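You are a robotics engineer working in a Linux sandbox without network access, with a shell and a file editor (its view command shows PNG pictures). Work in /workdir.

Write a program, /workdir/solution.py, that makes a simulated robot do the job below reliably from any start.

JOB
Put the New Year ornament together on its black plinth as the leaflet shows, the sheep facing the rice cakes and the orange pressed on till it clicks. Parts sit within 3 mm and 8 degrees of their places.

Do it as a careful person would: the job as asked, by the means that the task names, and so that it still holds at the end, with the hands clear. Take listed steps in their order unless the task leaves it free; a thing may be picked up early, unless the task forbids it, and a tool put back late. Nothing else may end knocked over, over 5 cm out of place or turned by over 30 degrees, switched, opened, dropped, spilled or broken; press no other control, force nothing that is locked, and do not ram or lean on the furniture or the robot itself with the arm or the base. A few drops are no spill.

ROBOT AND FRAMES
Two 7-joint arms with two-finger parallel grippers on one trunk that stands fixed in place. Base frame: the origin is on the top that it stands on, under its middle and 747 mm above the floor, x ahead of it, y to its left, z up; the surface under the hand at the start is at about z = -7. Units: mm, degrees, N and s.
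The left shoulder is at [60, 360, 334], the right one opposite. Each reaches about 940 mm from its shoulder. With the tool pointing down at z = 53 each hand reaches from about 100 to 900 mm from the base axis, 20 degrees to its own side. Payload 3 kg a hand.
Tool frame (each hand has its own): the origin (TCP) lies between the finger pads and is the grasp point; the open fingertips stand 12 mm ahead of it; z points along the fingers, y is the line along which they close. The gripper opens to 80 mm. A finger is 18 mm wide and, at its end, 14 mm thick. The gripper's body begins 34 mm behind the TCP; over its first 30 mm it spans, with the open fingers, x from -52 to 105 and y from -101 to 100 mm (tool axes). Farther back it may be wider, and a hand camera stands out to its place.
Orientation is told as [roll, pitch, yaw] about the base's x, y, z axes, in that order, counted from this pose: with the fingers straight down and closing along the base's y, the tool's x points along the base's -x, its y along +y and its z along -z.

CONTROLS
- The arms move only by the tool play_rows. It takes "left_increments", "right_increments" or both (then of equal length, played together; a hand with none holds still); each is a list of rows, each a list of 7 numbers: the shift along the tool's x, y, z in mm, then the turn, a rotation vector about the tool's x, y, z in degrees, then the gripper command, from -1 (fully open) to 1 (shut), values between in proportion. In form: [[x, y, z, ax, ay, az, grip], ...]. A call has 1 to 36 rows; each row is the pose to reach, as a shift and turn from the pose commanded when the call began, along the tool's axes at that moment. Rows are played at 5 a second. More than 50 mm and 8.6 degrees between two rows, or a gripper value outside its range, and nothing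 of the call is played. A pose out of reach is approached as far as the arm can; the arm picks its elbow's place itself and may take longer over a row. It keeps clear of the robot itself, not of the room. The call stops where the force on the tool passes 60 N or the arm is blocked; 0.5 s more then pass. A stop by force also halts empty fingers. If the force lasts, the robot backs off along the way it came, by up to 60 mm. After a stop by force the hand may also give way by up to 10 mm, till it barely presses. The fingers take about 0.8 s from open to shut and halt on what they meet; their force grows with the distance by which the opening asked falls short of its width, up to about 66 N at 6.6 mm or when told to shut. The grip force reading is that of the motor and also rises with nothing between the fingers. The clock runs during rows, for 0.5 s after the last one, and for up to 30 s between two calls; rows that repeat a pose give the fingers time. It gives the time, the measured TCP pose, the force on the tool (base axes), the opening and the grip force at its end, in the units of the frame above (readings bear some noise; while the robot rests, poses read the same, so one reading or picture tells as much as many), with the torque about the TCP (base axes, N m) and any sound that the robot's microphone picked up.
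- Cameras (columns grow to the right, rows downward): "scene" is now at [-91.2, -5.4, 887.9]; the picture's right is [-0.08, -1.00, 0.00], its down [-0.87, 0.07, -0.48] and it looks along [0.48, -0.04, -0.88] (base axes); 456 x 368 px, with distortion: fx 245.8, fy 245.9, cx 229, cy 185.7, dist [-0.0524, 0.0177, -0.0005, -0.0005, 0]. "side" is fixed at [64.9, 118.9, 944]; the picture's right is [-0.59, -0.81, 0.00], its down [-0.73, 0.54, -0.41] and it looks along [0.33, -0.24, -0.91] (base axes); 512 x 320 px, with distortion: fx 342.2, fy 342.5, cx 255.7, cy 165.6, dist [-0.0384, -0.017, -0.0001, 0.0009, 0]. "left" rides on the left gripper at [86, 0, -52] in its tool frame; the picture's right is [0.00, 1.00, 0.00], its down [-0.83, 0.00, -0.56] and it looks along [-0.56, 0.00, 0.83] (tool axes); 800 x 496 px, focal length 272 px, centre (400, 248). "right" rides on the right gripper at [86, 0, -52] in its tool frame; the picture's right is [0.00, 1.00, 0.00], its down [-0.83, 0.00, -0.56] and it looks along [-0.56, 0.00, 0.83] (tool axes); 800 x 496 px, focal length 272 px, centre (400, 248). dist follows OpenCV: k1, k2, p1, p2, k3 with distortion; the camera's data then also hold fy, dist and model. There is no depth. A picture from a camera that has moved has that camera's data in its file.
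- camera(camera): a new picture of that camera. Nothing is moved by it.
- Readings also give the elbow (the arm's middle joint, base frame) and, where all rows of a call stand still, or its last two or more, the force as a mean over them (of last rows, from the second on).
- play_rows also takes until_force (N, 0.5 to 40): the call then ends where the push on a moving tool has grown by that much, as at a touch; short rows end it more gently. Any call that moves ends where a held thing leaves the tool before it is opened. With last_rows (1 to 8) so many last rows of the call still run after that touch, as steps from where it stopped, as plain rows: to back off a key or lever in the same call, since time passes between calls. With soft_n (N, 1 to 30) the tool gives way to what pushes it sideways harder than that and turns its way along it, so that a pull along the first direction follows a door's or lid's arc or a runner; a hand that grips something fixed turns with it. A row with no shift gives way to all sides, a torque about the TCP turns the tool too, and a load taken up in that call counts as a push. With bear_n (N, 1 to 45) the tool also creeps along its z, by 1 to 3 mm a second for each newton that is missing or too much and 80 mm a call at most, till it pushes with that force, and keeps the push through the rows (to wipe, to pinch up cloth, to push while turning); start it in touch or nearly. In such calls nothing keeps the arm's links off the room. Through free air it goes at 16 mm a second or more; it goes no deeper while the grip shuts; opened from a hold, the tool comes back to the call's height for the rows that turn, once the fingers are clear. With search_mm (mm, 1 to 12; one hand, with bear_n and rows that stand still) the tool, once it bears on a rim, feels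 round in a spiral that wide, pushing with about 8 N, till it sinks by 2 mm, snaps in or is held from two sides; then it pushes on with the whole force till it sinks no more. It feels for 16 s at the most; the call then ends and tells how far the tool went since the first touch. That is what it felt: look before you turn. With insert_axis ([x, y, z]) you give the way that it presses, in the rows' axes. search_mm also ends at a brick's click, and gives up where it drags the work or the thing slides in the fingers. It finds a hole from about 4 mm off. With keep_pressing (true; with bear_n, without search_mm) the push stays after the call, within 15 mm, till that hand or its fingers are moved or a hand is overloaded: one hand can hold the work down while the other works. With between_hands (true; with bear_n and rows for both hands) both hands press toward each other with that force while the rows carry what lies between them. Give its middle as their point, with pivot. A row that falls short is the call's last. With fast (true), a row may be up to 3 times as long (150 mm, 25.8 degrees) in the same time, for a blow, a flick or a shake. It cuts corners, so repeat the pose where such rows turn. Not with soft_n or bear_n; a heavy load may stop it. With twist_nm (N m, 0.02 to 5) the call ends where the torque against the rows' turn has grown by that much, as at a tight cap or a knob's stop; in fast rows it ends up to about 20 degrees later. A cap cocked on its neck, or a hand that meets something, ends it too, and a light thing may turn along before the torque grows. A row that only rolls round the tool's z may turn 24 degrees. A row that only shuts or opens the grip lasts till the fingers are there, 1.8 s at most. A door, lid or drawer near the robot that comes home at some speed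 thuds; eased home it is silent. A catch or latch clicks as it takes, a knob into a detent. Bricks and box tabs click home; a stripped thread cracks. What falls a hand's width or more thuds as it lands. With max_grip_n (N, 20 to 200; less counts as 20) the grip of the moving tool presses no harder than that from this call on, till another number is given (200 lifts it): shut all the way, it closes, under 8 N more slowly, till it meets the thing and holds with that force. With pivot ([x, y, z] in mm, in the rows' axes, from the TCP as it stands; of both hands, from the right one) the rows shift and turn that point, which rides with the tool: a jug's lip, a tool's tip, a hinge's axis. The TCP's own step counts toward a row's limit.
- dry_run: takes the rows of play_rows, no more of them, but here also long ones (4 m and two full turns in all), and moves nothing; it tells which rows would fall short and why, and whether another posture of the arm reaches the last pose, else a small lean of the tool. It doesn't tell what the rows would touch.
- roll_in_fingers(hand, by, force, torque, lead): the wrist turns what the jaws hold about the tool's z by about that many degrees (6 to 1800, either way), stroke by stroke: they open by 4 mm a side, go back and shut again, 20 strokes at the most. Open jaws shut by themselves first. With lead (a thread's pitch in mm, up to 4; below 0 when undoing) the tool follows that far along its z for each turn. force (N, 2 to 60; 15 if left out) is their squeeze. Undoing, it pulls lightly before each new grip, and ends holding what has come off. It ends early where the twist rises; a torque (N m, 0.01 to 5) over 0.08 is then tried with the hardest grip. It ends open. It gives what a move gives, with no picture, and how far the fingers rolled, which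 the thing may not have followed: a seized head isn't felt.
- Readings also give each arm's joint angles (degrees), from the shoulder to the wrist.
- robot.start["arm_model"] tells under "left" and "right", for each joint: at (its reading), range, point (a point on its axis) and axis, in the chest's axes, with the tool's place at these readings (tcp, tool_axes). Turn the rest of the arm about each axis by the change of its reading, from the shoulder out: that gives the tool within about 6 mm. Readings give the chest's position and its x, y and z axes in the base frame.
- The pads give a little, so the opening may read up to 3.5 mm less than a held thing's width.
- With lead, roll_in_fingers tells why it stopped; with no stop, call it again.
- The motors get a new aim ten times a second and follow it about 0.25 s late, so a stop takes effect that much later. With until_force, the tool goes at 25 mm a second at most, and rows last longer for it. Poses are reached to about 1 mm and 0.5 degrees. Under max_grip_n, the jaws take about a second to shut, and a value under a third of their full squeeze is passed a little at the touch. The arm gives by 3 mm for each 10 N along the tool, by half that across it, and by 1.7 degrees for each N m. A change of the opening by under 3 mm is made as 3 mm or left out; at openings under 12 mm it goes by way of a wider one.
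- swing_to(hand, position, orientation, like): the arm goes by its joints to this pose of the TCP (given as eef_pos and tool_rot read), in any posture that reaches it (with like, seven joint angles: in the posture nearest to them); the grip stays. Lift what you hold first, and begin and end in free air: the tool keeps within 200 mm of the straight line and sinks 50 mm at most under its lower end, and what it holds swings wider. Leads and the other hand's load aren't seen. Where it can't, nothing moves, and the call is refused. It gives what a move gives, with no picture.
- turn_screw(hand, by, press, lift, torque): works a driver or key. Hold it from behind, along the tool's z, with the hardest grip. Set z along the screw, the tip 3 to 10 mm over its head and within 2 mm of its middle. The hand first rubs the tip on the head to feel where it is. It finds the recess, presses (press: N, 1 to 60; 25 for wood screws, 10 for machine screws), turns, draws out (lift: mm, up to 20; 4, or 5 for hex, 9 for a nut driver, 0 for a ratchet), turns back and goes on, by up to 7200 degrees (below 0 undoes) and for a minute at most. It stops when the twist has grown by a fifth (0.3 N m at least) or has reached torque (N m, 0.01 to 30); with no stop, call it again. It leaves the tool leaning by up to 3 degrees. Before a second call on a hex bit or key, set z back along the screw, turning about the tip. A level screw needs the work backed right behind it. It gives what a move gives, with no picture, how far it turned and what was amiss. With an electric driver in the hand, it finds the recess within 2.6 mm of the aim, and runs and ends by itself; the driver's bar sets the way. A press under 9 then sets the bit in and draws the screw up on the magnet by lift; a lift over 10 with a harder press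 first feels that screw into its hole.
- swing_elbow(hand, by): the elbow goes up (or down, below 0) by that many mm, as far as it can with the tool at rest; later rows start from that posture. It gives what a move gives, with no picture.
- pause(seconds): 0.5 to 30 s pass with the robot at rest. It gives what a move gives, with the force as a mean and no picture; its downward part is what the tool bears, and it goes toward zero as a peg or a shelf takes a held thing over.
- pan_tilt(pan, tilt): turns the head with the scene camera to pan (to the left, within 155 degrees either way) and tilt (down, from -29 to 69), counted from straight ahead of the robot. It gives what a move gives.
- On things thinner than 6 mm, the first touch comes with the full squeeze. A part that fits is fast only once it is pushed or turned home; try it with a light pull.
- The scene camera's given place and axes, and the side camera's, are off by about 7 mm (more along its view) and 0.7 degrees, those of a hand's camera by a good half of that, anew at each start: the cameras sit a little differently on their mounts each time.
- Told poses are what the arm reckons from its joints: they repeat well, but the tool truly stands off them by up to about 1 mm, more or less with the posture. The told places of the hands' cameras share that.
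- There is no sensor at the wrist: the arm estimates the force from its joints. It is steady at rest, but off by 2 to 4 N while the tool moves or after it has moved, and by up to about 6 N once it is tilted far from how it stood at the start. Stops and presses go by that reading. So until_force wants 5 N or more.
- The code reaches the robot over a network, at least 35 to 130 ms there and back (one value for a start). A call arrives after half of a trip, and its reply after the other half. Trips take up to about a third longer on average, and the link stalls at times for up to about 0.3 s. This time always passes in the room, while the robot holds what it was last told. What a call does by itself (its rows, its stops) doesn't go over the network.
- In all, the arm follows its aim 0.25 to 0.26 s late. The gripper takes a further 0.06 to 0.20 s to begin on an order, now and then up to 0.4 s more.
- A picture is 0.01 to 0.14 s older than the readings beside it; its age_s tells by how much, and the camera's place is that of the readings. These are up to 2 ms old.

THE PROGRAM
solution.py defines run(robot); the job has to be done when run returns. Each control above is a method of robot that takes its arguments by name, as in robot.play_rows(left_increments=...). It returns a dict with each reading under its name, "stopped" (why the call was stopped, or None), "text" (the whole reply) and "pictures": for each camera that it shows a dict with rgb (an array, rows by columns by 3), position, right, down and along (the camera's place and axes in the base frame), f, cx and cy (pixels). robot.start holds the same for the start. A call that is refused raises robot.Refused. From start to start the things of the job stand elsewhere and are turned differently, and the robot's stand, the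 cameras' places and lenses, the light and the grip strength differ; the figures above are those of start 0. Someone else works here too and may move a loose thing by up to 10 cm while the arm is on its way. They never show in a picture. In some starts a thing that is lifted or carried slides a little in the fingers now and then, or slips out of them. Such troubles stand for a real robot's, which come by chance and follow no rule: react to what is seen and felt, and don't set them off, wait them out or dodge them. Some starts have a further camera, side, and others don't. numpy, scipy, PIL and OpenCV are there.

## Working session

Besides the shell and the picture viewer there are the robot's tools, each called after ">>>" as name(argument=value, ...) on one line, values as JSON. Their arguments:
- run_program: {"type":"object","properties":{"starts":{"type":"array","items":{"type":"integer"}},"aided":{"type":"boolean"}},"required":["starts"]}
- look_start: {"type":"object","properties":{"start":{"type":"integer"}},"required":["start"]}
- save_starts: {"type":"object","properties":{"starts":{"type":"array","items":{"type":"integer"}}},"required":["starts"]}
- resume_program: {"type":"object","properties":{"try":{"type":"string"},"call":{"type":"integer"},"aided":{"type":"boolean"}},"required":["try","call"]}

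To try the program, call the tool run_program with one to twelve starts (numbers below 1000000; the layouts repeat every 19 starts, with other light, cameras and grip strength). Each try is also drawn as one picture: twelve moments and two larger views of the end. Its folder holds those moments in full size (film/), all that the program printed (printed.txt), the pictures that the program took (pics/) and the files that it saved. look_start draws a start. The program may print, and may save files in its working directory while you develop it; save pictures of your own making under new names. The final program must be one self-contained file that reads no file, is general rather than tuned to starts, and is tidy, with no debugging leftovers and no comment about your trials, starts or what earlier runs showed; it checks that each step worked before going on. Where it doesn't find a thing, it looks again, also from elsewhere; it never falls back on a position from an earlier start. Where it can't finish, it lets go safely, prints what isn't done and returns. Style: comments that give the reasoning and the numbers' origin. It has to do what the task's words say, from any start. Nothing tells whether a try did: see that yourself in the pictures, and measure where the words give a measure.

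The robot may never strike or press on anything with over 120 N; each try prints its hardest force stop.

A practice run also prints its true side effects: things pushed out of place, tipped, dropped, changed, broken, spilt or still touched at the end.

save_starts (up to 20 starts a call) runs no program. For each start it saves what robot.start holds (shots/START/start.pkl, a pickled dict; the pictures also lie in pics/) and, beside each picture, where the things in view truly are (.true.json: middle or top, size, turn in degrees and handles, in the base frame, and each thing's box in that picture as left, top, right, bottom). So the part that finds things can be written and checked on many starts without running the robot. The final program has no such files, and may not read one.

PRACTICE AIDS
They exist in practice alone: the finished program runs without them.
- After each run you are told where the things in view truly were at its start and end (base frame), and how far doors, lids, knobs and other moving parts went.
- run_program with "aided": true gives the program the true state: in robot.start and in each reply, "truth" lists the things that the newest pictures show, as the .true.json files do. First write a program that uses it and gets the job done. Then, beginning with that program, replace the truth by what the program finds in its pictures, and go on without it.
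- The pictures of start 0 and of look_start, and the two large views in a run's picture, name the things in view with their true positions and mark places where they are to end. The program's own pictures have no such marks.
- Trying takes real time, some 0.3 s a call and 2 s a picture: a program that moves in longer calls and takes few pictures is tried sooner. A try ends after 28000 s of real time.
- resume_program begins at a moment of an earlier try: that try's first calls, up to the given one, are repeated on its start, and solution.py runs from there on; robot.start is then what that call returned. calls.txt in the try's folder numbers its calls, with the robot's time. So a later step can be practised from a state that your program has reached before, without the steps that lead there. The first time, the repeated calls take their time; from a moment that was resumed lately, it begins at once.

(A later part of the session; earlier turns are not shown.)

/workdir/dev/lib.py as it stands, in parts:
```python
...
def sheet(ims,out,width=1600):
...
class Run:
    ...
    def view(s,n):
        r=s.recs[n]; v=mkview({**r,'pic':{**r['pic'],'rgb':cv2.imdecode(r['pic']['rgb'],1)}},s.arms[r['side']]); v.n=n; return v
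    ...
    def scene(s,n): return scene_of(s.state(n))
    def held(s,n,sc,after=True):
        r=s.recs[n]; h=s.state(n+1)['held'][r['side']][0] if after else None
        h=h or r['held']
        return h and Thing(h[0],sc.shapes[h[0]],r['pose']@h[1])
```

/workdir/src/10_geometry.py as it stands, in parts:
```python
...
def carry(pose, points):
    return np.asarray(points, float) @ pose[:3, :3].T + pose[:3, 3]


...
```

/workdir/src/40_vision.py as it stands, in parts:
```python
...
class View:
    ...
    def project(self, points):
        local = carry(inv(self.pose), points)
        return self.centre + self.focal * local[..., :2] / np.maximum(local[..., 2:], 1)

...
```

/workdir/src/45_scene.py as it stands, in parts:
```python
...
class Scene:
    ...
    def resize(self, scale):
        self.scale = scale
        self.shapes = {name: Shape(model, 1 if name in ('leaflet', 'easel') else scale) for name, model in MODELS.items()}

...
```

```bash
cd /workdir && cat dev/trace.py dev/lib.py dev/show.py dev/build.sh; cat /tmp/p.py; cat /tmp/p2.py; ls runs shots v
```

```text
# ================= development tracing (not part of the final program)
import pickle, time, traceback, os
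np.set_printoptions(precision=2, suppress=True, linewidth=200)
_log = open('trace.txt', 'w'); _views = []; _snaps = []; _n = [0]; _t0 = time.process_time(); _depth = [0]
def _p(*a): print('%4d %4.0f' % (_n[0], time.process_time() - _t0), '  ' * _depth[0], *a, file=_log, flush=True)
def _vec(M): return np.r_[M[:3, 3], turn_of(M)]
def _show(x):
    if isinstance(x, Thing): return '%s%s' % (x.name, _vec(x.pose).round(1))
    if isinstance(x, Arm): return x.side
    if isinstance(x, View): return 'view%d' % x.n
    if isinstance(x, Pick): return 'Pick(%s %s grip%s w%.1f)' % (x.arm.side, x.joints.round(), unfold(x.grip.pose).round(1), x.grip.width)
    if isinstance(x, Step): return x.name
    if isinstance(x, np.ndarray): return str((unfold(x) if x.shape == (4, 4) else x).round(1))
    if isinstance(x, (list, tuple)): return '[%d]' % len(x) if len(x) > 5 else '(' + ', '.join(map(_show, x)) + ')'
    if isinstance(x, (float, np.floating)): return '%.2f' % x
    return str(x)[:60] if not isinstance(x, Map) else 'map'
def _wrap(cls, name, enter=False, after=None):
    f = getattr(cls, name, None)
    if f is None: return
    def g(self, *a, **k):
        if enter: _p('>', name, *map(_show, a))
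        _depth[0] += enter
        try: r = f(self, *a, **k)
        except Trouble as e:
            _p('!', name, e); raise
        finally: _depth[0] -= enter
        if not enter or r is not None or after: _p('<' if enter else '=', name, *([] if enter else map(_show, a[:2])), '->', _show(r), after(self, *a) if after else '')
        return r
    setattr(cls, name, g)
class _Robot:
    def __init__(s, r): s.r = r; s.start = r.start; s.Refused = r.Refused
    def __getattr__(s, name):
        def g(**k):
            o = getattr(s.r, name)(**k); _n[0] += 1
            opts = {a: b for a, b in k.items() if 'increments' not in a}
            if name == 'play_rows':
                side = 'left' if 'left_increments' in k else 'right'; rows = k[side + '_increments']
                extra = [l for l in o['text'].split('\n') if l and not l.startswith(('time_s', 'left_', 'right_', 'chest', 'head'))]
                if opts or o['stopped'] or len(rows) <= 2 and not np.any(np.round(rows[-1][:6], 3)) or len(extra) > 1:
                    _p('play', side[0], len(rows), np.round(rows[-1], 1), opts, '| pos', o[side + '_eef_pos'], 'F', o[side + '_force'], 'gap', o[side + '_finger_gap'], o[side + '_grip_force'], '|', o['stopped'], extra)
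            elif name == 'dry_run' and 'every row' not in o['text']: _p('dry', o['text'][:200])
            return o
        return g
_init = View.__init__
def _vinit(self, picture, arm):
    _init(self, picture, arm); self.n = len(_views)
    _views.append(dict(side=arm.side, pose=arm.pose.copy(), gap=arm.gap, call=_n[0], held=arm.held and (arm.held.name, arm.held.pose), state=_state(),
                       pic={**picture, 'rgb': cv2.imencode('.png', picture['rgb'])[1]}))
View.__init__ = _vinit
_job = [None]
def _state():
    j = _job[0]; sc = j.scene; d = lambda t: t and (t.name, t.pose.copy())
    return dict(table=sc.table, scale=sc.scale, leaflet=d(sc.leaflet), plinth=d(sc.plinth), trays=[*map(d, sc.trays)], loose=[*map(d, sc.loose)],
                placed=[*map(d, sc.placed)], mounts={a.side: a.mount_error.copy() for a in j.arms}, busy=j.busy and j.busy.side,
                held={a.side: (d(a.held), a.opening) for a in j.arms})
_jinit = Job.__init__
def _ji(self, robot): _jinit(self, robot); _job[0] = self
Job.__init__ = _ji
_wrap(Job, 'survey', True, lambda j: 'scale %.3f table %.1f ' % (j.scene.scale, j.scene.table) + ' '.join(_show(t) for t in j.scene.others()))
_wrap(Job, 'calibrate', True, lambda j, arm, v: _vec(arm.mount_error))
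for _name in 'do', 'take', 'insert', 'seek', 'shift', 'press', 'put_down', 'regrip', 'recover', 'lower', 'inspect', 'lay': _wrap(Job, _name, True)
_wrap(Job, 'recheck'); _wrap(Job, 'bring'); _wrap(Job, 'seated'); _wrap(Job, 'look_at')
_wrap(Job, 'watch_held', after=lambda j, arm, *a: arm.held and unfold(inv(arm.held.pose)))
_wrap(Job, 'watch_plinth', after=lambda j, *a: _show(j.scene.plinth))
_wrap(Scene, 'find'); _wrap(Planner, 'pick'); _wrap(Arm, 'feel')
_settle = Scene.settle
def _st(self, thing, views, others, *a, **k):
    r = _settle(self, thing, views, others, *a, **k)
    if sys._getframe(1).f_code.co_name in ('take', 'insert', 'find_missing', 'seated'): _p('settle', thing.name, _show(views), '%.2f' % r[0], _vec(inv(thing.pose) @ r[1].pose))
    return r
import sys
Scene.settle = _st
_run = run
def run(robot):
    try: (globals().get('dev_run') or _run)(_Robot(robot))
    except Exception: _p(traceback.format_exc()); print(traceback.format_exc()[-600:])
    finally: pickle.dump((_views, _job[0] and _state()), open('views.pkl', 'wb'))
import sys,glob,time,pickle; sys.path.insert(0,'/workdir/dev')
for _f in sorted(glob.glob('/workdir/src/*.py')): exec(compile(open(_f).read(),_f,'exec'))
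np.set_printoptions(precision=2,suppress=True,linewidth=170)
from types import SimpleNamespace as NS
class FakeArm:
    def __init__(s,side): s.side=side; s.mount_error=np.eye(4)
def mkview(l,arm):
    arm.pose,arm.gap=l['pose'],l['gap']; v=View(l['pic'],arm); v.tag=l.get('tag'); return v
vec=lambda M:np.r_[M[:3,3],turn_of(M)]
def oldsets():
    CAL,PL,_=pickle.load(open('/workdir/dev/cal.pkl','rb')); out=[]
    FN={'screen':'goldscreen','bamboo':'bamboodecoration','large cake':'largecake','small cake':'smallcake','orange':'woodenorange','sign':'greetingsign','sheep':'claysheep'}
    for d,cal in CAL:
        log,truth=pickle.load(open(f'/workdir/{d}/log.pkl','rb')); arms={s:FakeArm(s) for s in SIDE}
        for s in SIDE: arms[s].mount_error=cal[s]@frame(turn=(-.5/272*57.3,0,0))
        pl=[p for p in PL if p[0]==d][0]
        things=[('plinth',pl[1])]+[(n,P) for n,f in FN.items() for dd,P,s in pickle.load(open(f'/workdir/dev/fit_{f}.pkl','rb'))[1] if dd==d]
        out.append(NS(d=d,views=[mkview(l,arms[l['side']]) for l in log[1:]],truth=truth,scale=pl[2],table=pl[1][2,3],things=things,arms=arms))
    return out
def draw(view,things,sc=3,pad=15,full=False,others=()):
    px=np.vstack([view.project(Edges(t,view,1,others,1.5).points) for t in things]+[view.project(things[0].middle)[None]])
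    lo=np.clip(px.min(0)-pad,0,(780,480)).astype(int); hi=np.maximum(px.max(0)+pad,lo+10).astype(int)
    if full: lo,hi=np.array([0,0]),np.array([800,496])
    im=view.rgb[lo[1]:hi[1],lo[0]:hi[0]]; im=np.clip(im*min(2,240/np.percentile(im,99)),0,255).astype('u1')
    im=cv2.resize(im,None,fx=sc,fy=sc,interpolation=cv2.INTER_CUBIC)
    for p in (px-lo+.5)*sc-.5: cv2.circle(im,tuple(np.round(p).astype(int).tolist()),0 if sc<5 else 1,(0,255,255),-1)
    return np.ascontiguousarray(im[::-1,::-1])
def sheet(ims,out,width=1600):
    rows=[];cur=[];w=0
    for im in ims:
        if cur and w+im.shape[1]>width: rows.append(cur);cur=[];w=0
        cur.append(im);w+=im.shape[1]
    rows.append(cur); W=max(sum(i.shape[1] for i in r) for r in rows)
    S=np.zeros((sum(max(i.shape[0] for i in r) for r in rows),W,3),'u1');y=0
    for r in rows:
        x=0
        for i in r: S[y:y+i.shape[0],x:x+i.shape[1]]=i;x+=i.shape[1]
        y+=max(i.shape[0] for i in r)
    cv2.imwrite(out,S[...,::-1])
TN={'gold screen':'screen','bamboo decoration':'bamboo','large rice cake':'large cake','small rice cake':'small cake','wooden orange':'orange','greeting sign':'sign','clay sheep':'sheep','ornament plinth':'plinth','ornament leaflet':'leaflet','rice cake board':'sign tray','gold screen board':'screen tray'}
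def truth_of(S):
    import json
    out={}
    for f in glob.glob(f'/workdir/shots/{S}/pics/*.true.json'):
        for t in json.load(open(f))['things']: out[(t['name'],tuple(t['centre']))]=t
    return list(out.values())
def true_scene(truth):
    sc=Scene(); pl=[t for t in truth if t['name']=='ornament plinth'][0]
    sc.table=pl['foot_top_z'][0]; sc.resize(pl['size'][0]/220)
    for t in truth:
        n=TN.get(t['name'])
        if not n: continue
        th=sc.new(n,(0,t['tilt'],0) if n=='orange' else (t['tilt'],0,0))
        P=spin(t['yaw'])@th.pose; P[:2,3]=0; m=carry(P,th.shape.middle) if n!='leaflet' else np.zeros(3)
        P[:2,3]=np.array(t['centre'][:2])-m[:2]; P[2,3]+=t['foot_top_z'][0]-sc.table if n!='leaflet' else 0
        if n=='leaflet': P[2,3]=sc.table
        th.pose=P
        if n=='plinth': sc.plinth=th
        elif n=='leaflet': sc.leaflet=th
        elif 'tray' in n: sc.trays.append(th)
        else: sc.loose.append(th)
    return sc
def scene_of(st):
    sc=Scene(); sc.table=st['table']; sc.resize(st['scale']); T=lambda d:d and Thing(d[0],sc.shapes[d[0]],d[1].copy())
    sc.leaflet,sc.plinth=T(st['leaflet']),T(st['plinth']); sc.trays,sc.loose,sc.placed=[[*map(T,st[k])] for k in ('trays','loose','placed')]
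    return sc
class Run:
    def __init__(s,d):
        s.recs,s.end=pickle.load(open(f'/workdir/runs/{d}/views.pkl','rb')); s.arms={k:FakeArm(k) for k in SIDE}
        for k in SIDE: s.arms[k].mount_error=s.end['mounts'][k]
    def view(s,n):
        r=s.recs[n]; v=mkview({**r,'pic':{**r['pic'],'rgb':cv2.imdecode(r['pic']['rgb'],1)}},s.arms[r['side']]); v.n=n; return v
    def state(s,n): return s.recs[n]['state'] if n<len(s.recs) else s.end
    def scene(s,n): return scene_of(s.state(n))
    def held(s,n,sc,after=True):
        r=s.recs[n]; h=s.state(n+1)['held'][r['side']][0] if after else None
        h=h or r['held']
        return h and Thing(h[0],sc.shapes[h[0]],r['pose']@h[1])
# show.py RUN n [n...] : views with the next state's models drawn; n may be like 12:3 (zoom 3 on the held part) or 12f (full, clean)
exec(open('/workdir/dev/lib.py').read())
R=Run(sys.argv[1]); ims=[]
for a in sys.argv[2:]:
    n=int(a.split(':')[0].rstrip('f')); v=R.view(n); sc=R.scene(n+1); h=R.held(n,sc); things=sc.others()+([h] if h else [])
    z=float(a.split(':')[1]) if ':' in a else 1
    im=np.clip(v.rgb*min(2,245/np.percentile(v.rgb,99)),0,255).astype('u1'); im=cv2.resize(im,None,fx=z,fy=z,interpolation=cv2.INTER_CUBIC)
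    if 'f' not in a:
        for t in things:
            for p in (v.project(Edges(t,v,1,[o for o in things if o is not t],2).points)+.5)*z-.5: cv2.circle(im,tuple(np.round(p).astype(int).tolist()),0 if z<3 else 1,(0,255,255),-1)
    if z>1:
        c=(v.project(h.middle if h else carry(v.tool,(0,0,60)))*z).astype(int); w=260; c=np.clip(c,w,(im.shape[1]-w,im.shape[0]-w)); im=im[c[1]-w:c[1]+w,c[0]-w:c[0]+w]
    im=np.ascontiguousarray(im[::-1,::-1]); cv2.putText(im,str(n),(5,20),0,.7,(255,255,0),2); ims.append(im)
sheet(ims,'/workdir/v/a.png')
#!/bin/sh
cd /workdir; cat src/*.py $@ > solution.py; python3 -m py_compile solution.py
exec(open('/workdir/dev/lib.py').read())
for S in map(int,sys.argv[1:]):
    tr=truth_of(S)
    if not tr: continue
    st=pickle.load(open(f'shots/{S}/start.pkl','rb')); arms=[Arm(NS(start=st),s) for s in SIDE]
    sc=true_scene(tr); out=[]; t0=time.time()
    for step in STEPS:
        c=[t for t in sc.loose if t.name==step.name]
        goal=sc.plinth.pose@frame(np.multiply(step.seat,sc.scale))
        if c:
            part=c[0]; pk=Planner(sc,part).pick(arms,part,turned(step.name,goal),step.depth*sc.scale)
            if pk:
                u=unfold(pk.grip.pose); out.append(f'{step.name[:3]} {pk.arm.side[0]}'+(f' {u.round(0)}' if norm(u[4:])>1 else ''))
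            else: out.append(step.name.upper()+' NONE')
            sc.loose.remove(part)
        else: out.append(step.name+'?')
        sc.placed.append(Thing(step.name,sc.shapes[step.name],goal))
    print(S,'; '.join(out),round(time.time()-t0),flush=True)
exec(open('/workdir/dev/lib.py').read())
C=collections.Counter()
_f=Kinematics.follow
def follow(self,joints,poses,margin=3.0):
    r=_f(self,joints,poses,margin)
    if r is None:
        q=joints
        for p in poses:
            t=_f(self,q,[p],-400)
            if t is None: C['jump q6=%d'%(round(q[5]/30)*30)]+=1; break
            q=t[0]; bad=np.flatnonzero((q<self.limits[0]+3)|(q>self.limits[1]-3))
            if len(bad): C['limit %d%s'%(bad[0]+1,'+' if q[bad[0]]>self.limits[1][bad[0]]-3 else '-')]+=1; break
    return r
Kinematics.follow=follow
_a=Room.arm_clearance
def ac(self,c,r):
    v=_a(self,c,r)
    if v<=5:
        d,i=self.tree.query(c); k=(d-r).argmin(); C['ball %d at %s'%(k,(self.points[i[k]]/100).round().astype(int))]+=1
    return v
Room.arm_clearance=ac
_c=Planner.clear
def cl(self,p,g,h,m):
    v=_c(self,p,g,h,m); C['clear%d %s'%(m,v)]+=1; return v
Planner.clear=cl
_s=Planner.stance_cost
def st_(self,t,g,ta,rise=0):
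    v=_s(self,t,g,ta,rise); C[('pick ' if rise==30 else 'place ')+str(v<np.inf)]+=1; return v
Planner.stance_cost=st_
for a in sys.argv[1:]:
    S,n=map(int,a.split(':'))
    tr=truth_of(S)
    st=pickle.load(open(f'shots/{S}/start.pkl','rb')); arms=[Arm(NS(start=st),s) for s in SIDE]
    sc=true_scene(tr); out=[]; t0=time.time()
    for k,step in enumerate(STEPS):
        c=[t for t in sc.loose if t.name==step.name]
        goal=sc.plinth.pose@frame(np.multiply(step.seat,sc.scale))
        if c:
            part=c[0]
            if k==n:
                C.clear(); pk=Planner(sc,part).pick(arms,part,turned(step.name,goal),step.depth*sc.scale); print(a,round(sc.scale,2),part.middle,pk and unfold(pk.grip.pose),dict(C),round(time.time()-t0))
            sc.loose.remove(part)
        sc.placed.append(Thing(step.name,sc.shapes[step.name],goal))
runs:
002_start1
003_start0
005_start0
006_start0
007_start1
007_start10
007_start13
007_start15
007_start16
007_start2
007_start3
007_start4
007_start6
007_start8
008_start0
009_start0

shots:
0
1
10
1000
1001
1002
11
12
13
14
15
16
17
18
19
2
20
21
22
26
3
30
33
36
38
39
4
40
45
5
50001
50002
58
59
6
7
777777
8
9

v:
a.png
b.png
c.png
rights.png
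scenes.png
```

View /workdir/start0/pics/000_right.png

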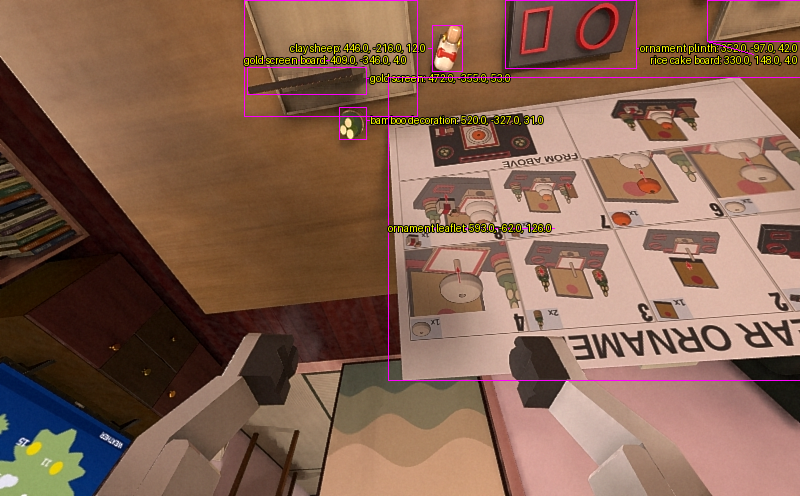

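```bash
cd /workdir && ls runs/009_start0 | head -20 && cut -c1-230 runs/009_start0/trace.txt | sed -n 1,400p | grep -v "look_at" | awk 'NR>14' | head -150
```

```text
calls.txt
film
film.png
pics
printed.txt
solution.py
trace.txt
views.pkl
  75   33    = find orange map -> (0.69, orange[252.7 240.1  -6.3   0.1  -0.    7. ]) 
  75   37    = find sheep map -> (0.57, sheep[ 449.  -216.8   -7.3    0.2   -0.1  -15.1]) 
  75   37    > seek
  75   37  < survey -> None scale 0.943 table -7.1 plinth[352.2 -97.6  -7.1   0.    0.    7.5] sign tray[330.1 148.2  -8.4   0.3   0.1 -80.9] screen tray[ 408.6 -346.2   -8.3    0.     0.   -81. ] sign[382.6 118.9  -1.7   0.2   0.
  75   37  > do screen
  75   37    = pick (left, right) screen[ 472.3 -354.7   -2.6    0.2   -0.2  -81. ] -> Pick(right [  1. -30.   0. 137.   0.  73.  82.] grip[ 0.   0.  99.9  0.  -0.   0.   0. ] w5.7) 
  75   37    > take screen[ 472.3 -354.7   -2.6    0.2   -0.2  -81. ] Pick(right [  1. -30.   0. 137.   0.  73.  82.] grip[ 0.   0.  99.9  0.  -0.   0.   0. ] w5.7)
  80   37      settle screen (view18) 0.83 [ 0.5  -0.93  0.48 -0.43 -0.13  0.21]
  82   37      play r 8 [-0.   0.  29.7  0.3 -0.1 -0.2  0.5] {'until_force': 8.0} | pos [472.4, -354.7, 98.0] F [-0.1, -1.2, 1.8] gap 19.8 0.0 | None ["right joints allow a turn about the tool's z of: [40.0, -300.0]"]
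  82   37      = feel [ 471.7 -355.    97.8  -80.8   -0.2    0.1    0. ] -> 0.77 
  83   37      play r 2 [ 0.  0.  0.  0.  0. -0.  1.] {} | pos [472.3, -354.7, 97.9] F [-0.3, -1.1, 2.0] gap 5.6 65.9 | None ["right joints allow a turn about the tool's z of: [40.0, -300.0]"]
  85   38    = watch_held right view19 -> 0.51 [ 0.38 -0.23 99.43 -0.07 -0.16 -0.25  0.  ]
  85   38    > insert right screen
  88   38      = bring right ([ 345.5  -47.1   11.7 -172.5    0.     0.     0. ]) -> [ 345.5  -47.1   11.7 -172.5    0.     0.     0. ] 
  89   38      = watch_held right view20 -> 0.54 [ 0.08  0.29 99.83 -0.03 -0.08  0.1   0.  ]
  89   38      = watch_plinth right view20 -> 0.68 plinth[352.  -97.9  -7.4  -0.1   0.    7.5]
  91   38      = watch_held right view21 -> 0.53 [ 0.1  -0.2  99.85 -0.03 -0.1   0.03  0.  ]
  91   38      = watch_plinth right view21 -> 0.68 plinth[352.2 -97.7  -7.4  -0.1   0.    7.5]
  94   38      play r 5 [-0.6  0.5 16.3 -0.4  0.1  0.2  1. ] {'until_force': 6} | pos [345.7, -46.8, 111.1] F [-1.5, -1.5, 0.8] gap 5.6 66.1 | stopped in row 5 (right hand): the force on the tool changed by as much as was asked; t
  94   38      = feel [345.7 -47.1 108.2   7.5  -0.2   0.    0. ] 6 -> 2.92 
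  95   38      play r 2 [0.  0.  0.  0.  0.  0.  0.6] {} | pos [345.7, -46.8, 111.0] F [-1.4, -1.4, 0.9] gap 14.6 0.0 | None ["right joints allow a turn about the tool's z of: [80.0, -290.0]"]
  97   38      = watch_plinth right view22 -> 0.64 plinth[352.1 -97.8  -7.4  -0.2   0.    7.5]
  97   38      settle screen (view22) 0.09 [ 0.09  0.08  0.   -0.13 -0.    0.14]
  97   38  > do bamboo
  97   39    = pick (left, right) bamboo[380.8  53.2  -6.5   0.1  -0.1  25.1] -> Pick(left [ 44. -30.   0. 137.   0.  73. -51.] grip[   1.2   -0.7   57.  -120.    -0.    -0.     0. ] w18.3) 
  97   39    > take bamboo[380.8  53.2  -6.5   0.1  -0.1  25.1] Pick(left [ 44. -30.   0. 137.   0.  73. -51.] grip[   1.2   -0.7   57.  -120.    -0.    -0.     0. ] w18.3)
 103   39      settle bamboo (view23) 0.63 [-0.2   0.34 -0.43  0.03  0.14  0.96]
 105   39      play l 8 [ 0.  -0.1 29.5  0.2  0.1  0.3  0.2] {'until_force': 8.0} | pos [382.7, 53.7, 50.8] F [2.6, -0.1, 1.6] gap 31.9 0.0 | None ["left joints allow a turn about the tool's z of: [200.0, -210.0]"]
 105   39      = feel [381.9  53.3  50.1 -93.9   0.1   0.1  -0. ] -> 1.13 
 106   39      play l 2 [0. 0. 0. 0. 0. 0. 1.] {} | pos [382.6, 53.8, 50.6] F [2.3, 0.1, 1.6] gap 16.7 66.0 | None ["left joints allow a turn about the tool's z of: [200.0, -210.0]"]
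 108   39    = watch_held left view24 -> 0.68 [   1.2    -0.71   57.05 -120.35    0.36   -1.35    0.  ]
 108   39    > insert left bamboo
 111   39      = bring left ([271.3 -83.7  11.4 165.6 179.5 -10.8   0. ]) -> [271.3 -83.7  11.4 165.6 179.5 -10.8   0. ] 
 112   39      = watch_held left view25 -> 0.67 [   1.17   -0.66   56.85 -120.51    0.47   -1.56    0.  ]
 112   40      = watch_plinth left view25 -> 0.57 plinth[352.2 -96.6  -6.9   0.1   0.1   7.6]
 114   40      = watch_held left view26 -> 0.67 [   1.12   -0.81   56.76 -120.88    0.37   -1.69    0.  ]
 114   40      = watch_plinth left view26 -> 0.57 plinth[352.  -96.6  -7.    0.2   0.2   7.6]
 117   40      play l 4 [-1.  -0.7 13.1  0.4 -0.1  0.   1. ] {'until_force': 6} | pos [273.1, -83.2, 69.6] F [3.1, 0.1, 2.5] gap 16.7 66.2 | stopped in row 4 (left hand): the force on the tool changed by as much as was asked; the 
 117   40      = feel [ 272.7  -83.5   65.9 -113.3    0.8   -1.4    0. ] 6 -> 3.69 
 118   40      play l 2 [-0.  -0.   0.   0.  -0.   0.   0.4] {} | pos [273.1, -83.2, 69.5] F [3.1, -0.1, 1.7] gap 25.7 0.1 | None ["left joints allow a turn about the tool's z of: [200.0, -200.0]"]
 120   40      = watch_plinth left view27 -> 0.60 plinth[352.2 -96.4  -7.    0.2   0.1   7.6]
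 120   40      settle bamboo (view27) 0.65 [-0.01  0.23 -0.21 -0.02 -0.   -0.74]
 120   40  > do bamboo
 120   41    = pick (left, right) bamboo[ 520.7 -327.2   -7.2   -0.2   -0.4  -45.4] -> Pick(right [ -1. -30.   0. 137.   0.  73. 105.] grip[ -0.2  -2.5  56.8 -60.   13.    7.5  -0. ] w18.3) 
 120   41    > take bamboo[ 520.7 -327.2   -7.2   -0.2   -0.4  -45.4] Pick(right [ -1. -30.   0. 137.   0.  73. 105.] grip[ -0.2  -2.5  56.8 -60.   13.    7.5  -0. ] w18.3)
 127   41      settle bamboo (view28) 0.64 [-0.13 -0.95 -0.06 -0.25  0.11  4.73]
 129   41      play r 8 [-1.3 -1.1 29.8  0.3 -0.2 -0.1  0.2] {'until_force': 8.0} | pos [517.1, -329.9, 49.4] F [0.2, -0.8, 2.1] gap 32.5 0.1 | None ["right joints allow a turn about the tool's z of: [60.0, -350.0]"]
 129   41      = feel [ 518.1 -329.1   49.5 -100.6   14.3   -2.8    0. ] -> 1.28 
 130   41      play r 2 [ 0.  0.  0.  0. -0.  0.  1.] {} | pos [517.1, -329.9, 49.5] F [-0.1, -1.1, 2.3] gap 16.4 65.8 | None ["right joints allow a turn about the tool's z of: [60.0, -350.0]"]
 132   41    = watch_held right view29 -> 0.70 [  0.53  -3.13  57.3  -60.15  12.52   7.39  -0.  ]
 132   41    > insert right bamboo
 135   41      = bring right ([ 426.5  -61.8   11.9 -134.6 -160.9  -80.3    0. ]) -> [ 426.5  -61.8   11.9 -134.6 -160.9  -80.3    0. ] 
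 136   41      = watch_held right view30 -> 0.72 [  0.58  -3.    56.91 -60.26  12.6    7.46  -0.  ]
 136   41      = watch_plinth right view30 -> 0.62 plinth[352.  -97.5  -6.9   0.3  -0.1   7.4]
 138   41      = watch_held right view31 -> 0.70 [  0.57  -3.26  56.8  -60.37  12.76   7.58  -0.  ]
 138   41      = watch_plinth right view31 -> 0.57 plinth[352.1 -97.2  -7.3   0.6  -0.3   7.5]
 141   41      play r 4 [-4.5  0.1 13.   0.   0.1 -0.1  1. ] {'until_force': 6} | pos [427.7, -66.8, 68.5] F [-1.1, -0.9, 0.1] gap 16.4 66.6 | stopped in row 4 (right hand): the force on the tool changed by as much as was asked; t
 141   41      = feel [427.1 -66.7  66.1 -52.7  12.3   9.   -0. ] 6 -> 2.50 
 142   41      play r 2 [ 0.  -0.   0.  -0.   0.   0.   0.4] {} | pos [427.7, -66.8, 68.5] F [-1.1, -0.6, -0.1] gap 25.4 0.1 | None ["right joints allow a turn about the tool's z of: [60.0, -330.0]"]
 144   42      = watch_plinth right view32 -> 0.66 plinth[352.1 -97.   -6.6   0.4  -0.1   7.4]
 144   42      settle bamboo (view32) 0.56 [ 0.23 -0.13 -0.39 -0.47 -0.15 -0.86]
 144   42  > do large cake
 144   57    = pick (left, right) large cake[294.2 104.5  -1.6  -0.1  -0.1   1.5] -> Pick(right [ 63. -30.   0. 137.   0.  73. -88.] grip[ -0.   -0.   19.3 150.    0.   -0.    0. ] w52.8) 
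 144   57    > take large cake[294.2 104.5  -1.6  -0.1  -0.1   1.5] Pick(right [ 63. -30.   0. 137.   0.  73. -88.] grip[ -0.   -0.   19.3 150.    0.   -0.    0. ] w52.8)
 150   57      settle large cake (view33) 0.68 [ 0.22 -0.23  0.05  0.04  0.04 -0.26]
 152   57      play r 8 [-0.2 -0.6 30.7  0.   0.1 -0.2 -0.7] {'until_force': 8.0} | pos [294.1, 104.1, 17.2] F [-1.9, -0.4, 3.7] gap 67.0 0.1 | None ["right joints allow a turn about the tool's z of: [250.0, -160.0]"]
 152   57      = feel [294.4 104.2  17.8 151.2  -0.   -0.    0. ] -> 0.69 
 153   57      play r 2 [ 0.  0.  0.  0.  0. -0.  1.] {} | pos [294.1, 104.1, 17.2] F [-2.2, -0.3, 3.9] gap 51.1 66.5 | None ["right joints allow a turn about the tool's z of: [250.0, -160.0]"]
 155   57    = watch_held right view34 -> 0.55 [ -0.42   0.32  18.25 149.86  -0.17  -0.68   0.  ]
 155   57    > insert right large cake
 158   57      = bring right [24] -> [ 353.5 -108.6   42.3 -136.8 -179.    14.7    0. ] 
 159   58      = watch_held right view35 -> 0.73 [ -0.25   0.31  18.3  150.27  -0.11  -0.72   0.  ]
 159   58      = watch_plinth right view35 -> 0.72 plinth[352.1 -97.3  -7.1   0.1   0.    7.5]
 161   58      = watch_held right view36 -> 0.66 [ -0.56   0.18  18.48 150.71  -0.17  -0.77   0.  ]
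 161   58      = watch_plinth right view36 -> 0.72 plinth[352.1 -97.5  -7.1  -0.1   0.    7.5]
 164   58      play r 14 [-0.9  0.2 54.3  0.2 -0.1 -0.1  1. ] {'until_force': 6} | pos [353.2, -107.7, 75.3] F [0.6, 0.8, 0.8] gap 51.1 66.1 | stopped in row 11 (right hand): the force on the tool changed by as much as was asked; 
 164   58      = feel [ 353.5 -108.1   57.4   98.3   -0.8   -0.3    0. ] 6 -> 17.91 
 165   58      play r 2 [ 0.  0.  0. -0.  0. -0.  1.] {'bear_n': 10, 'search_mm': 3, 'insert_axis': [-0.008726535498373933, 0.008726203218641756, 0.9999238475781955]} | pos [355.9, -110.5, 60.5] F [0.6, 0.2, 0.3] gap 51.1 66.0 | s
 166   58      play r 2 [ 0.   0.   0.   0.   0.  -0.  -0.5] {} | pos [355.9, -110.5, 60.3] F [1.0, 0.2, 0.5] gap 60.1 0.0 | None ["right joints allow a turn about the tool's z of: [220.0, -200.0]"]
 168   58      = watch_plinth right view37 -> 0.13 plinth[352.1 -97.5  -7.1  -0.1   0.    7.5]
 168   58      settle large cake (view37) 0.26 [-0.3   0.06 -0.52 -0.03 -0.02  3.4 ]
 168   58  > do small cake
 168   65    = pick (left, right) small cake[ 355.3 -311.6   -1.4   -0.     0.1   -0.7] -> Pick(left [ 66. -30.   0. 137.   0.  73.  21.] grip[  0.    0.   16.5 -45.    0.    0.   -0. ] w41.4) 
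 168   65    > take small cake[ 355.3 -311.6   -1.4   -0.     0.1   -0.7] Pick(left [ 66. -30.   0. 137.   0.  73.  21.] grip[  0.    0.   16.5 -45.    0.    0.   -0. ] w41.4)
 175   65      settle small cake (view38) 0.73 [-0.59  0.45 -0.48  0.04  0.01 -1.65]
 177   65      play l 8 [ 0.3  0.7 30.7 -0.4 -0.   0.3 -0.4] {'until_force': 8.0} | pos [354.6, -311.6, 14.6] F [1.8, 0.1, 3.4] gap 55.5 0.1 | None ["left joints allow a turn about the tool's z of: [250.0, -120.0]"]
 177   65      = feel [ 354.7 -311.1   14.6  -47.3    0.     0.1   -0. ] -> 0.52 
 178   65      play l 2 [ 0. -0.  0.  0. -0.  0.  1.] {} | pos [354.6, -311.5, 14.3] F [2.3, -0.4, 2.3] gap 39.7 65.8 | None ["left joints allow a turn about the tool's z of: [250.0, -120.0]"]
 180   65    = watch_held left view39 -> 0.46 [ -0.27   0.08  16.06 -45.28   0.31   0.71  -0.  ]
 180   65    > insert left small cake
 182   66      = bring left [24] -> [ 353.7 -108.6   63.6  165.   170.4  -57.7    0. ] 
 183   66      = watch_held left view40 -> 0.03 [ -0.35   0.01  16.01 -45.27  -0.13   0.39   0.  ]
 183   66      = watch_plinth left view40 -> 0.59 plinth[353.8 -98.7  -6.8   0.1   0.1   7.7]
 185   66      = watch_held left view41 -> 0.05 [ -0.2   -0.05  16.15 -45.16   0.13   0.58  -0.  ]
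 185   66      = watch_plinth left view41 -> 0.59 plinth[353.9 -98.6  -6.8   0.4   0.1   7.8]
 188   66      play l 9 [-0.7  0.1 32.3 -0.2  0.1  0.1  1. ] {'until_force': 6} | pos [355.1, -110.6, 84.5] F [1.9, -0.5, 2.0] gap 39.4 66.1 | stopped in row 9 (left hand): the force on the tool changed by as much as was asked; th
 188   66      = feel [ 355.3 -110.4   77.   -67.3    0.7    0.6   -0. ] 6 -> 7.53 
 189   66      play l 2 [ 0.  0.  0.  0. -0.  0.  1.] {'bear_n': 10, 'search_mm': 3, 'insert_axis': [-0.01396218033914527, 0.0069805797926977015, 0.9998781570901201]} | pos [357.0, -112.7, 83.7] F [5.2, 2.2, 6.4] gap 39.4 65.8 | N
 190   66      play l 2 [ 0.   0.  -0.  -0.   0.  -0.  -0.2] {} | pos [357.0, -112.8, 83.7] F [1.5, 0.4, -0.3] gap 48.4 0.2 | None ["left joints allow a turn about the tool's z of: [240.0, -160.0]"]
 192   67      = watch_plinth left view42 -> 0.51 plinth[355.3 -99.8  -6.5   0.3   0.1   7.7]
 192   67      settle small cake (view42) 0.52 [-0.37 -1.06 -0.58  0.03 -0.01  1.09]
 192   67  > do orange
 192   70    = pick (left, right) orange[252.7 240.1  -6.3   0.1  -0.    7. ] -> Pick(right [ 72. -30.   0. 137.   0.  73. -25.] grip[-0.   0.  19.3 90.   0.  -0.   0. ] w28.2) 
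 192   70    > take orange[252.7 240.1  -6.3   0.1  -0.    7. ] Pick(right [ 72. -30.   0. 137.   0.  73. -25.] grip[-0.   0.  19.3 90.   0.  -0.   0. ] w28.2)
 199   70      settle orange (view43) 0.72 [ 0.38 -0.17 -0.56  0.22  0.01 -0.58]
 201   70      play r 8 [-0.  -0.2 30.7  0.   0.   0.1 -0.1] {'until_force': 8.0} | pos [252.9, 240.8, 12.7] F [-0.4, -1.1, 0.3] gap 41.9 0.0 | None ["right joints allow a turn about the tool's z of: [170.0, -220.0]"]
 201   70      = feel [253.1 239.9  12.4  96.5   0.4   0.   -0. ] -> 1.01 
 202   70      play r 2 [-0. -0.  0.  0. -0. -0.  1.] {} | pos [252.9, 240.8, 12.8] F [-0.5, -1.3, 0.4] gap 26.0 66.4 | None ["right joints allow a turn about the tool's z of: [170.0, -220.0]"]
 204   70    = watch_held right view44 -> 0.60 [-0.05  0.86 19.6  90.08 -3.98 -0.11  0.  ]
 204   70    > insert right orange
 207   71      = bring right [24] -> [ 357.  -111.5   82.  -134.3 -160.5  -80.7    0. ] 
 208   71      = watch_held right view45 -> 0.46 [ 0.19  1.02 19.67 90.31 -4.74  0.05  0.  ]
 208   71      = watch_plinth right view45 -> 0.68 plinth[ 355.7 -101.7   -6.9    0.1    0.1    7.4]
 210   71      = watch_held right view46 -> 0.54 [-0.04  1.01 19.77 90.44 -4.7   0.04  0.  ]
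 210   72      = watch_plinth right view46 -> 0.69 plinth[ 355.9 -101.6   -7.2   -0.1    0.     7.4]
 213   72      play r 4 [-1.3  0.1 14.2  0.3 -0.2  0.   1. ] {'until_force': 6} | pos [357.5, -111.2, 103.2] F [-2.6, 2.7, 4.6] gap 26.0 65.4 | stopped in row 4 (right hand): the force on the tool changed by as much as was asked; 
 213   72      = feel [ 357.2 -111.7   98.2   97.9   -4.7   -0.5    0. ] 6 -> 5.06 
 214   72      play r 5 [-0.9  0.3 17.   0.1  0.2  0.   1. ] {'until_force': 30} | pos [357.3, -111.7, 101.1] F [-1.4, -0.2, 3.4] gap 26.0 66.2 | stopped in row 5 (right hand): the force on the tool changed by as much as was asked
 214   72      = feel [ 357.2 -111.7   86.2   97.9   -4.7   -0.5    0. ] 30 -> 14.93 
 215   72      play r 2 [ 0.   0.   0.   0.  -0.  -0.   0.1] {} | pos [356.8, -112.5, 101.1] F [-0.6, 0.7, -0.3] gap 35.0 0.0 | None ["right joints allow a turn about the tool's z of: [170.0, -160.0]"]
 217   72      = watch_plinth right view47 -> 0.68 plinth[ 356.  -102.3   -7.    -0.1    0.     7.3]
 217   72      settle orange (view47) 0.61 [-0.17  0.49 -0.45  0.22  0.05  0.58]
 217   72  > do sign
 217   73    = pick (left, right) sign[382.6 118.9  -1.7   0.2   0.2 -81. ] -> Pick(left [ 33. -30.   0. 137.   0.  73. -48.] grip[ -1.    0.   55.7  -0.   -0.  -15.    0. ] w5.7) 
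 217   73    > take sign[382.6 118.9  -1.7   0.2   0.2 -81. ] Pick(left [ 33. -30.   0. 137.   0.  73. -48.] grip[ -1.    0.   55.7  -0.   -0.  -15.    0. ] w5.7)
 224   73      settle sign (view48) 0.78 [-0.69 -0.17  0.32  0.14  0.07  0.37]
 226   73      play l 8 [ 0.1  0.3 30.   0.2  0.2  0.1  0.5] {'until_force': 8.0} | pos [381.6, 120.4, 54.7] F [2.1, 0.7, 1.4] gap 19.2 0.1 | None ["left joints allow a turn about the tool's z of: [210.0, -230.0]"]
 226   73      = feel [382.1 120.2  54.4 -80.7 -14.4  -2.5   0. ] -> 0.63 
 227   73      play l 2 [-0.  0.  0. -0. -0.  0.  1.] {} | pos [382.1, 120.4, 54.4] F [2.2, 0.8, 2.1] gap 5.6 65.9 | None ["left joints allow a turn about the tool's z of: [210.0, -230.0]"]
 229   73    = watch_held left view49 -> 0.68 [ -1.19   0.34  55.5    0.11  -0.1  -14.54   0.  ]
 229   73    > insert left sign
 232   73      = bring left ([ 287.9 -149.    12.   142.9  173.8  -46.3    0. ]) -> [ 287.9 -149.    12.   142.9  173.8  -46.3    0. ] 
 233   73      = watch_held left view50 -> 0.80 [  0.08   0.12  55.42   0.11   0.07 -14.86   0.  ]
 233   73      = watch_plinth left view50 -> 0.72 plinth[ 356.  -101.4   -7.2   -0.1   -0.2    7.3]
 235   73      = watch_held left view51 -> 0.81 [  1.01   0.08  55.21  -0.03  -0.07 -15.     0.  ]
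 235   73      = watch_plinth left view51 -> 0.67 plinth[ 356.1 -101.2   -7.1   -0.1   -0.2    7.4]
 238   73      play l 5 [ 4.8 -0.1 15.7 -0.3  0.3 -0.   1. ] {'until_force': 6} | pos [289.3, -148.8, 78.6] F [1.6, 1.1, 3.2] gap 5.6 65.8 | stopped in row 3 (left hand): the force on the tool changed by as much as was asked; the 
 238   73      = feel [ 288.8 -147.8   63.8    7.4    1.8  -15.     0. ] 6 -> 14.80 
 239   73      play l 2 [ 0.  0. -0. -0.  0.  0.  1.] {'bear_n': 10, 'search_mm': 3, 'insert_axis': [0.26723837607825685, 0.0067273550248920545, 0.9636069702142183]} | pos [286.6, -148.5, 67.4] F [1.1, 0.9, 1.5] gap 5.6 66.0 | sto
 240   73      play l 2 [-0.   0.   0.  -0.  -0.  -0.   0.6] {} | pos [286.6, -148.5, 67.3] F [1.3, 0.8, 0.3] gap 14.6 0.0 | None ["left joints allow a turn about the tool's z of: [330.0, -60.0]"]
 242   74      = watch_plinth left view52 -> 0.73 plinth[ 356.4 -101.5   -7.1    0.1   -0.2    7.3]
 242   74      settle sign (view52) 0.78 [-0.54 -0.34  0.65 -0.16  0.05 -0.41]
 242   74  > do sheep
 242   87    = pick (left, right) sheep[ 449.  -216.8   -7.3    0.2   -0.1  -15.1] -> Pick(right [ 13. -30.   0. 137.   0.  73.  27.] grip[ 9.6 -1.9 32.   1.6 11.7 15.1 -0. ] w21.9) 
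 242   87    > take sheep[ 449.  -216.8   -7.3    0.2   -0.1  -15.1] Pick(right [ 13. -30.   0. 137.   0.  73.  27.] grip[ 9.6 -1.9 32.   1.6 11.7 15.1 -0. ] w21.9)
 249   88      settle sheep (view53) 0.62 [-0.3   0.02  0.26 -0.1   0.13  0.41]
 251   88      play r 8 [ 0.6  0.4 30.9 -0.   0.3  0.4  0.1] {'until_force': 8.0} | pos [457.7, -221.2, 24.7] F [-0.2, -0.5, 1.2] gap 35.0 0.0 | None ["right joints allow a turn about the tool's z of: [140.0, -270.0]"]
 251   88      = feel [ 457.5 -221.1   25.   -13.1   15.3   11.7   -0. ] -> 0.36 
 252   88      play r 2 [-0.  0.  0.  0.  0.  0.  1.] {} | pos [458.4, -221.1, 26.8] F [-0.2, 0.7, 6.0] gap 20.1 66.5 | None ["right joints allow a turn about the tool's z of: [140.0, -270.0]"]
 254   88    = watch_held right view54 -> 0.05 [ 9.29 -1.95 32.18  1.01 11.44 15.81 -0.  ]
```

```bash
cd /workdir && export OMP_NUM_THREADS=1 OPENBLAS_NUM_THREADS=1 && python3 dev/show.py 009_start0 49:3 50:3 51:3 21:3 52 22 && tail -40 runs/009_start0/printed.txt | cut -c1-250
```

```text
the right arm did not get through (stopped in row 1 (right hand): the held thing left the tool; the commanded pose is now the measured one)
eat(step)), depth)
                                   ~~~~~~~~~~^^^^^^^^^^^^^^^^^^^^^^^^^^^^^^^^^^^^^^^^^^^^^^^^^
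  File "solution.py", line 1336, in g
    try: r = f(self, *a, **k)
             ~^^^^^^^^^^^^^^^
  File "solution.py", line 1252, in bring
    arm.travel(*found[1])
    ~~~~~~~~~~^^^^^^^^^^^
  File "solution.py", line 443, in travel
    raise Trouble(f'the {self.side} arm did not get through ({stopped or "out of reach"})')
<run_path>.Trouble: the right arm did not get through (stopped in row 1 (right hand): the held thing left the tool; the commanded pose is now the measured one)
```

View /workdir/v/a.png

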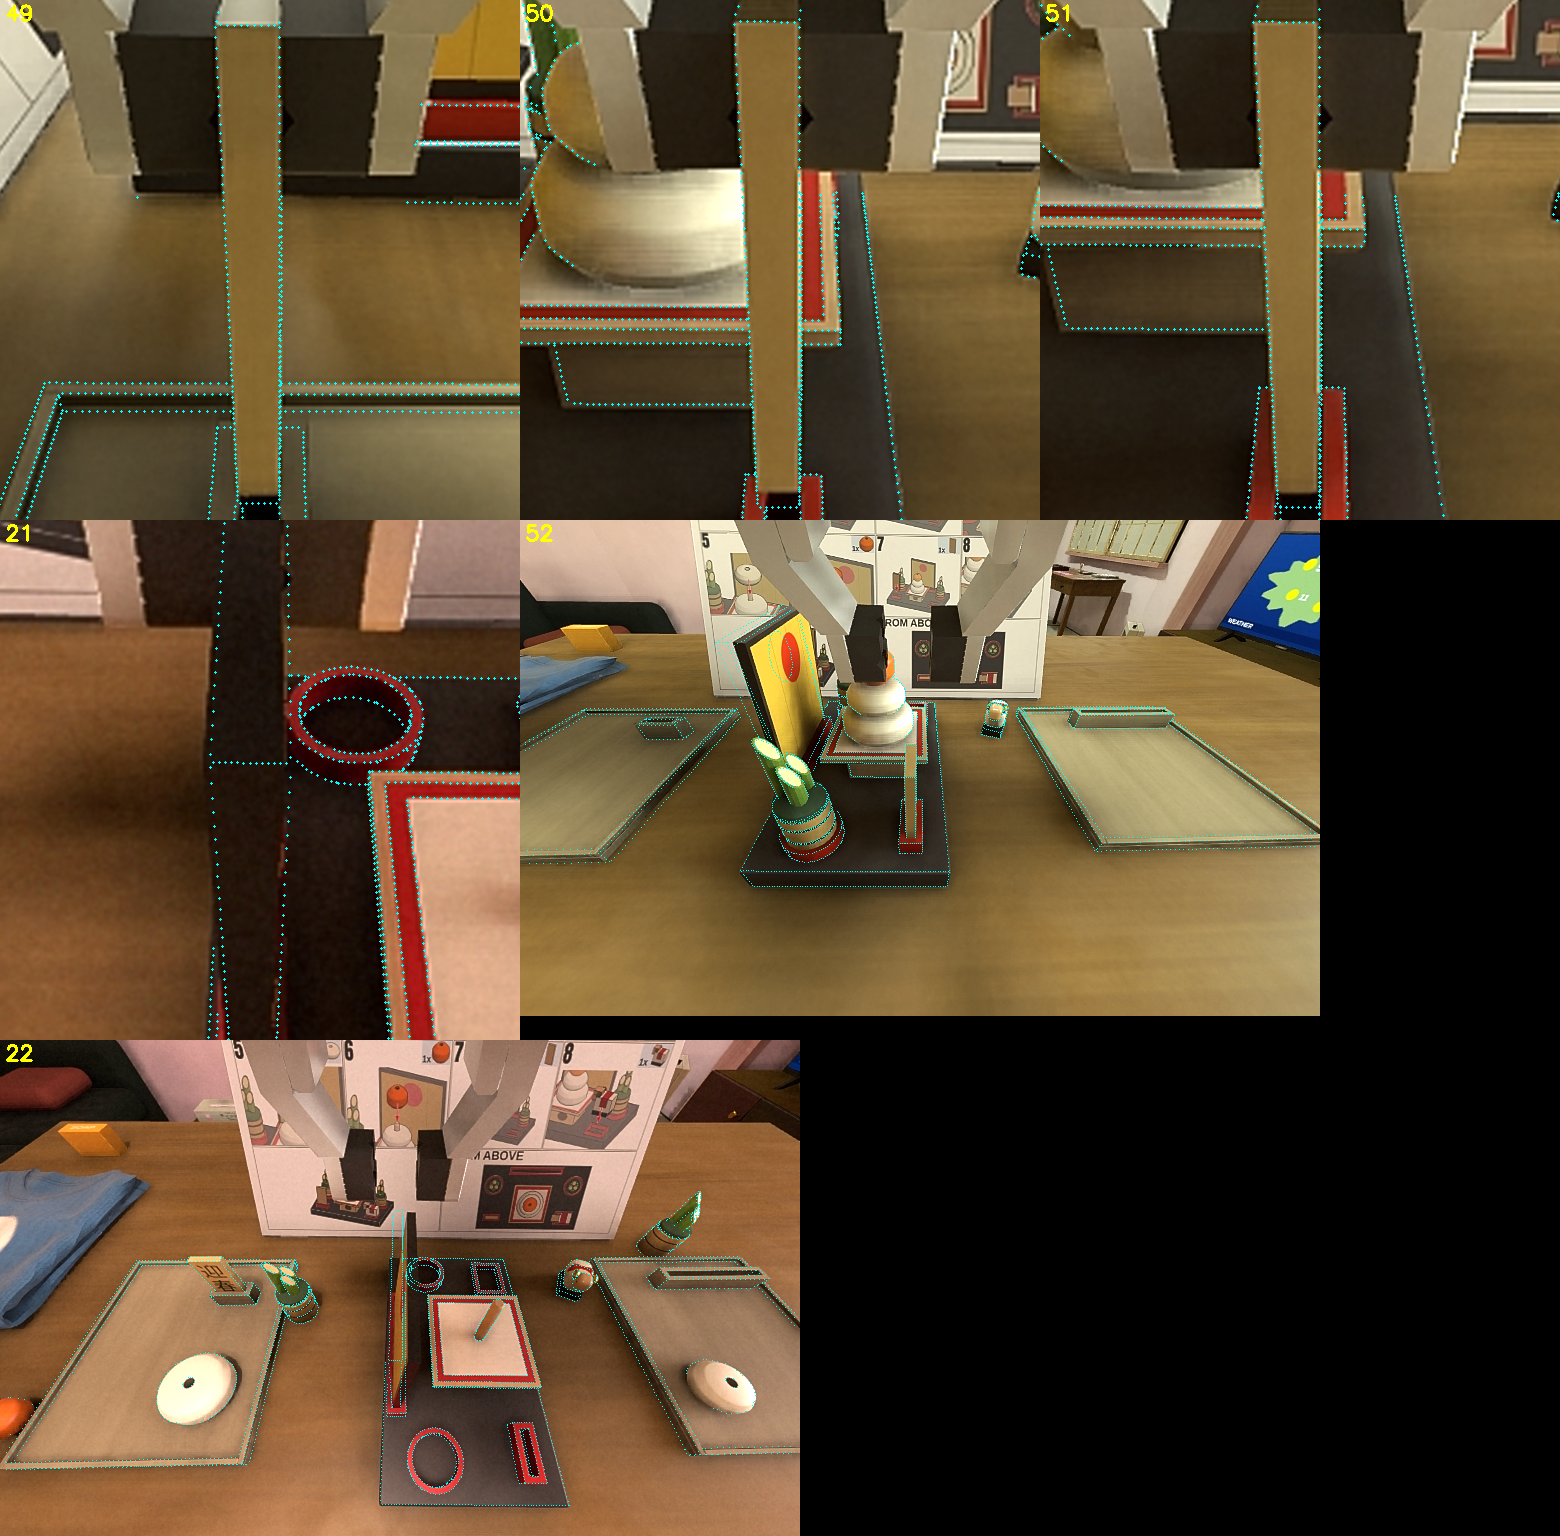

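```bash
cd /workdir && export OMP_NUM_THREADS=1 OPENBLAS_NUM_THREADS=1 && cat > /tmp/z.py <<'E'
exec(open('/workdir/dev/lib.py').read())
R=Run('009_start0'); ims=[]
for n in (49,50,21,19):
    v=R.view(n); sc=R.scene(n+1); h=R.held(n,sc)
    z=6
    im=np.clip(v.rgb*2.2,0,255).astype('u1'); im=cv2.resize(im,None,fx=z,fy=z,interpolation=cv2.INTER_CUBIC)
    w=h.shape.corners[:,0].max()
    for zz in (0,4,8,12):
        for x in (-w,w):
            for y in (-3,3):
                p=(v.project(carry(h.pose,(x,y*sc.scale,zz*sc.scale)))+.5)*z-.5
                cv2.circle(im,tuple(np.round(p).astype(int).tolist()),2,(0,255,255),-1)
    c=(v.project(carry(h.pose,(0,0,5)))*z).astype(int); W=190; H=300
    c=np.clip(c,(W,H),(im.shape[1]-W,im.shape[0]-H)); ims.append(np.ascontiguousarray(im[c[1]-H:c[1]+H,c[0]-W:c[0]+W][::-1,::-1]))
sheet(ims,'v/a.png')
E
python3 /tmp/z.py
```

```text
(no output)
```

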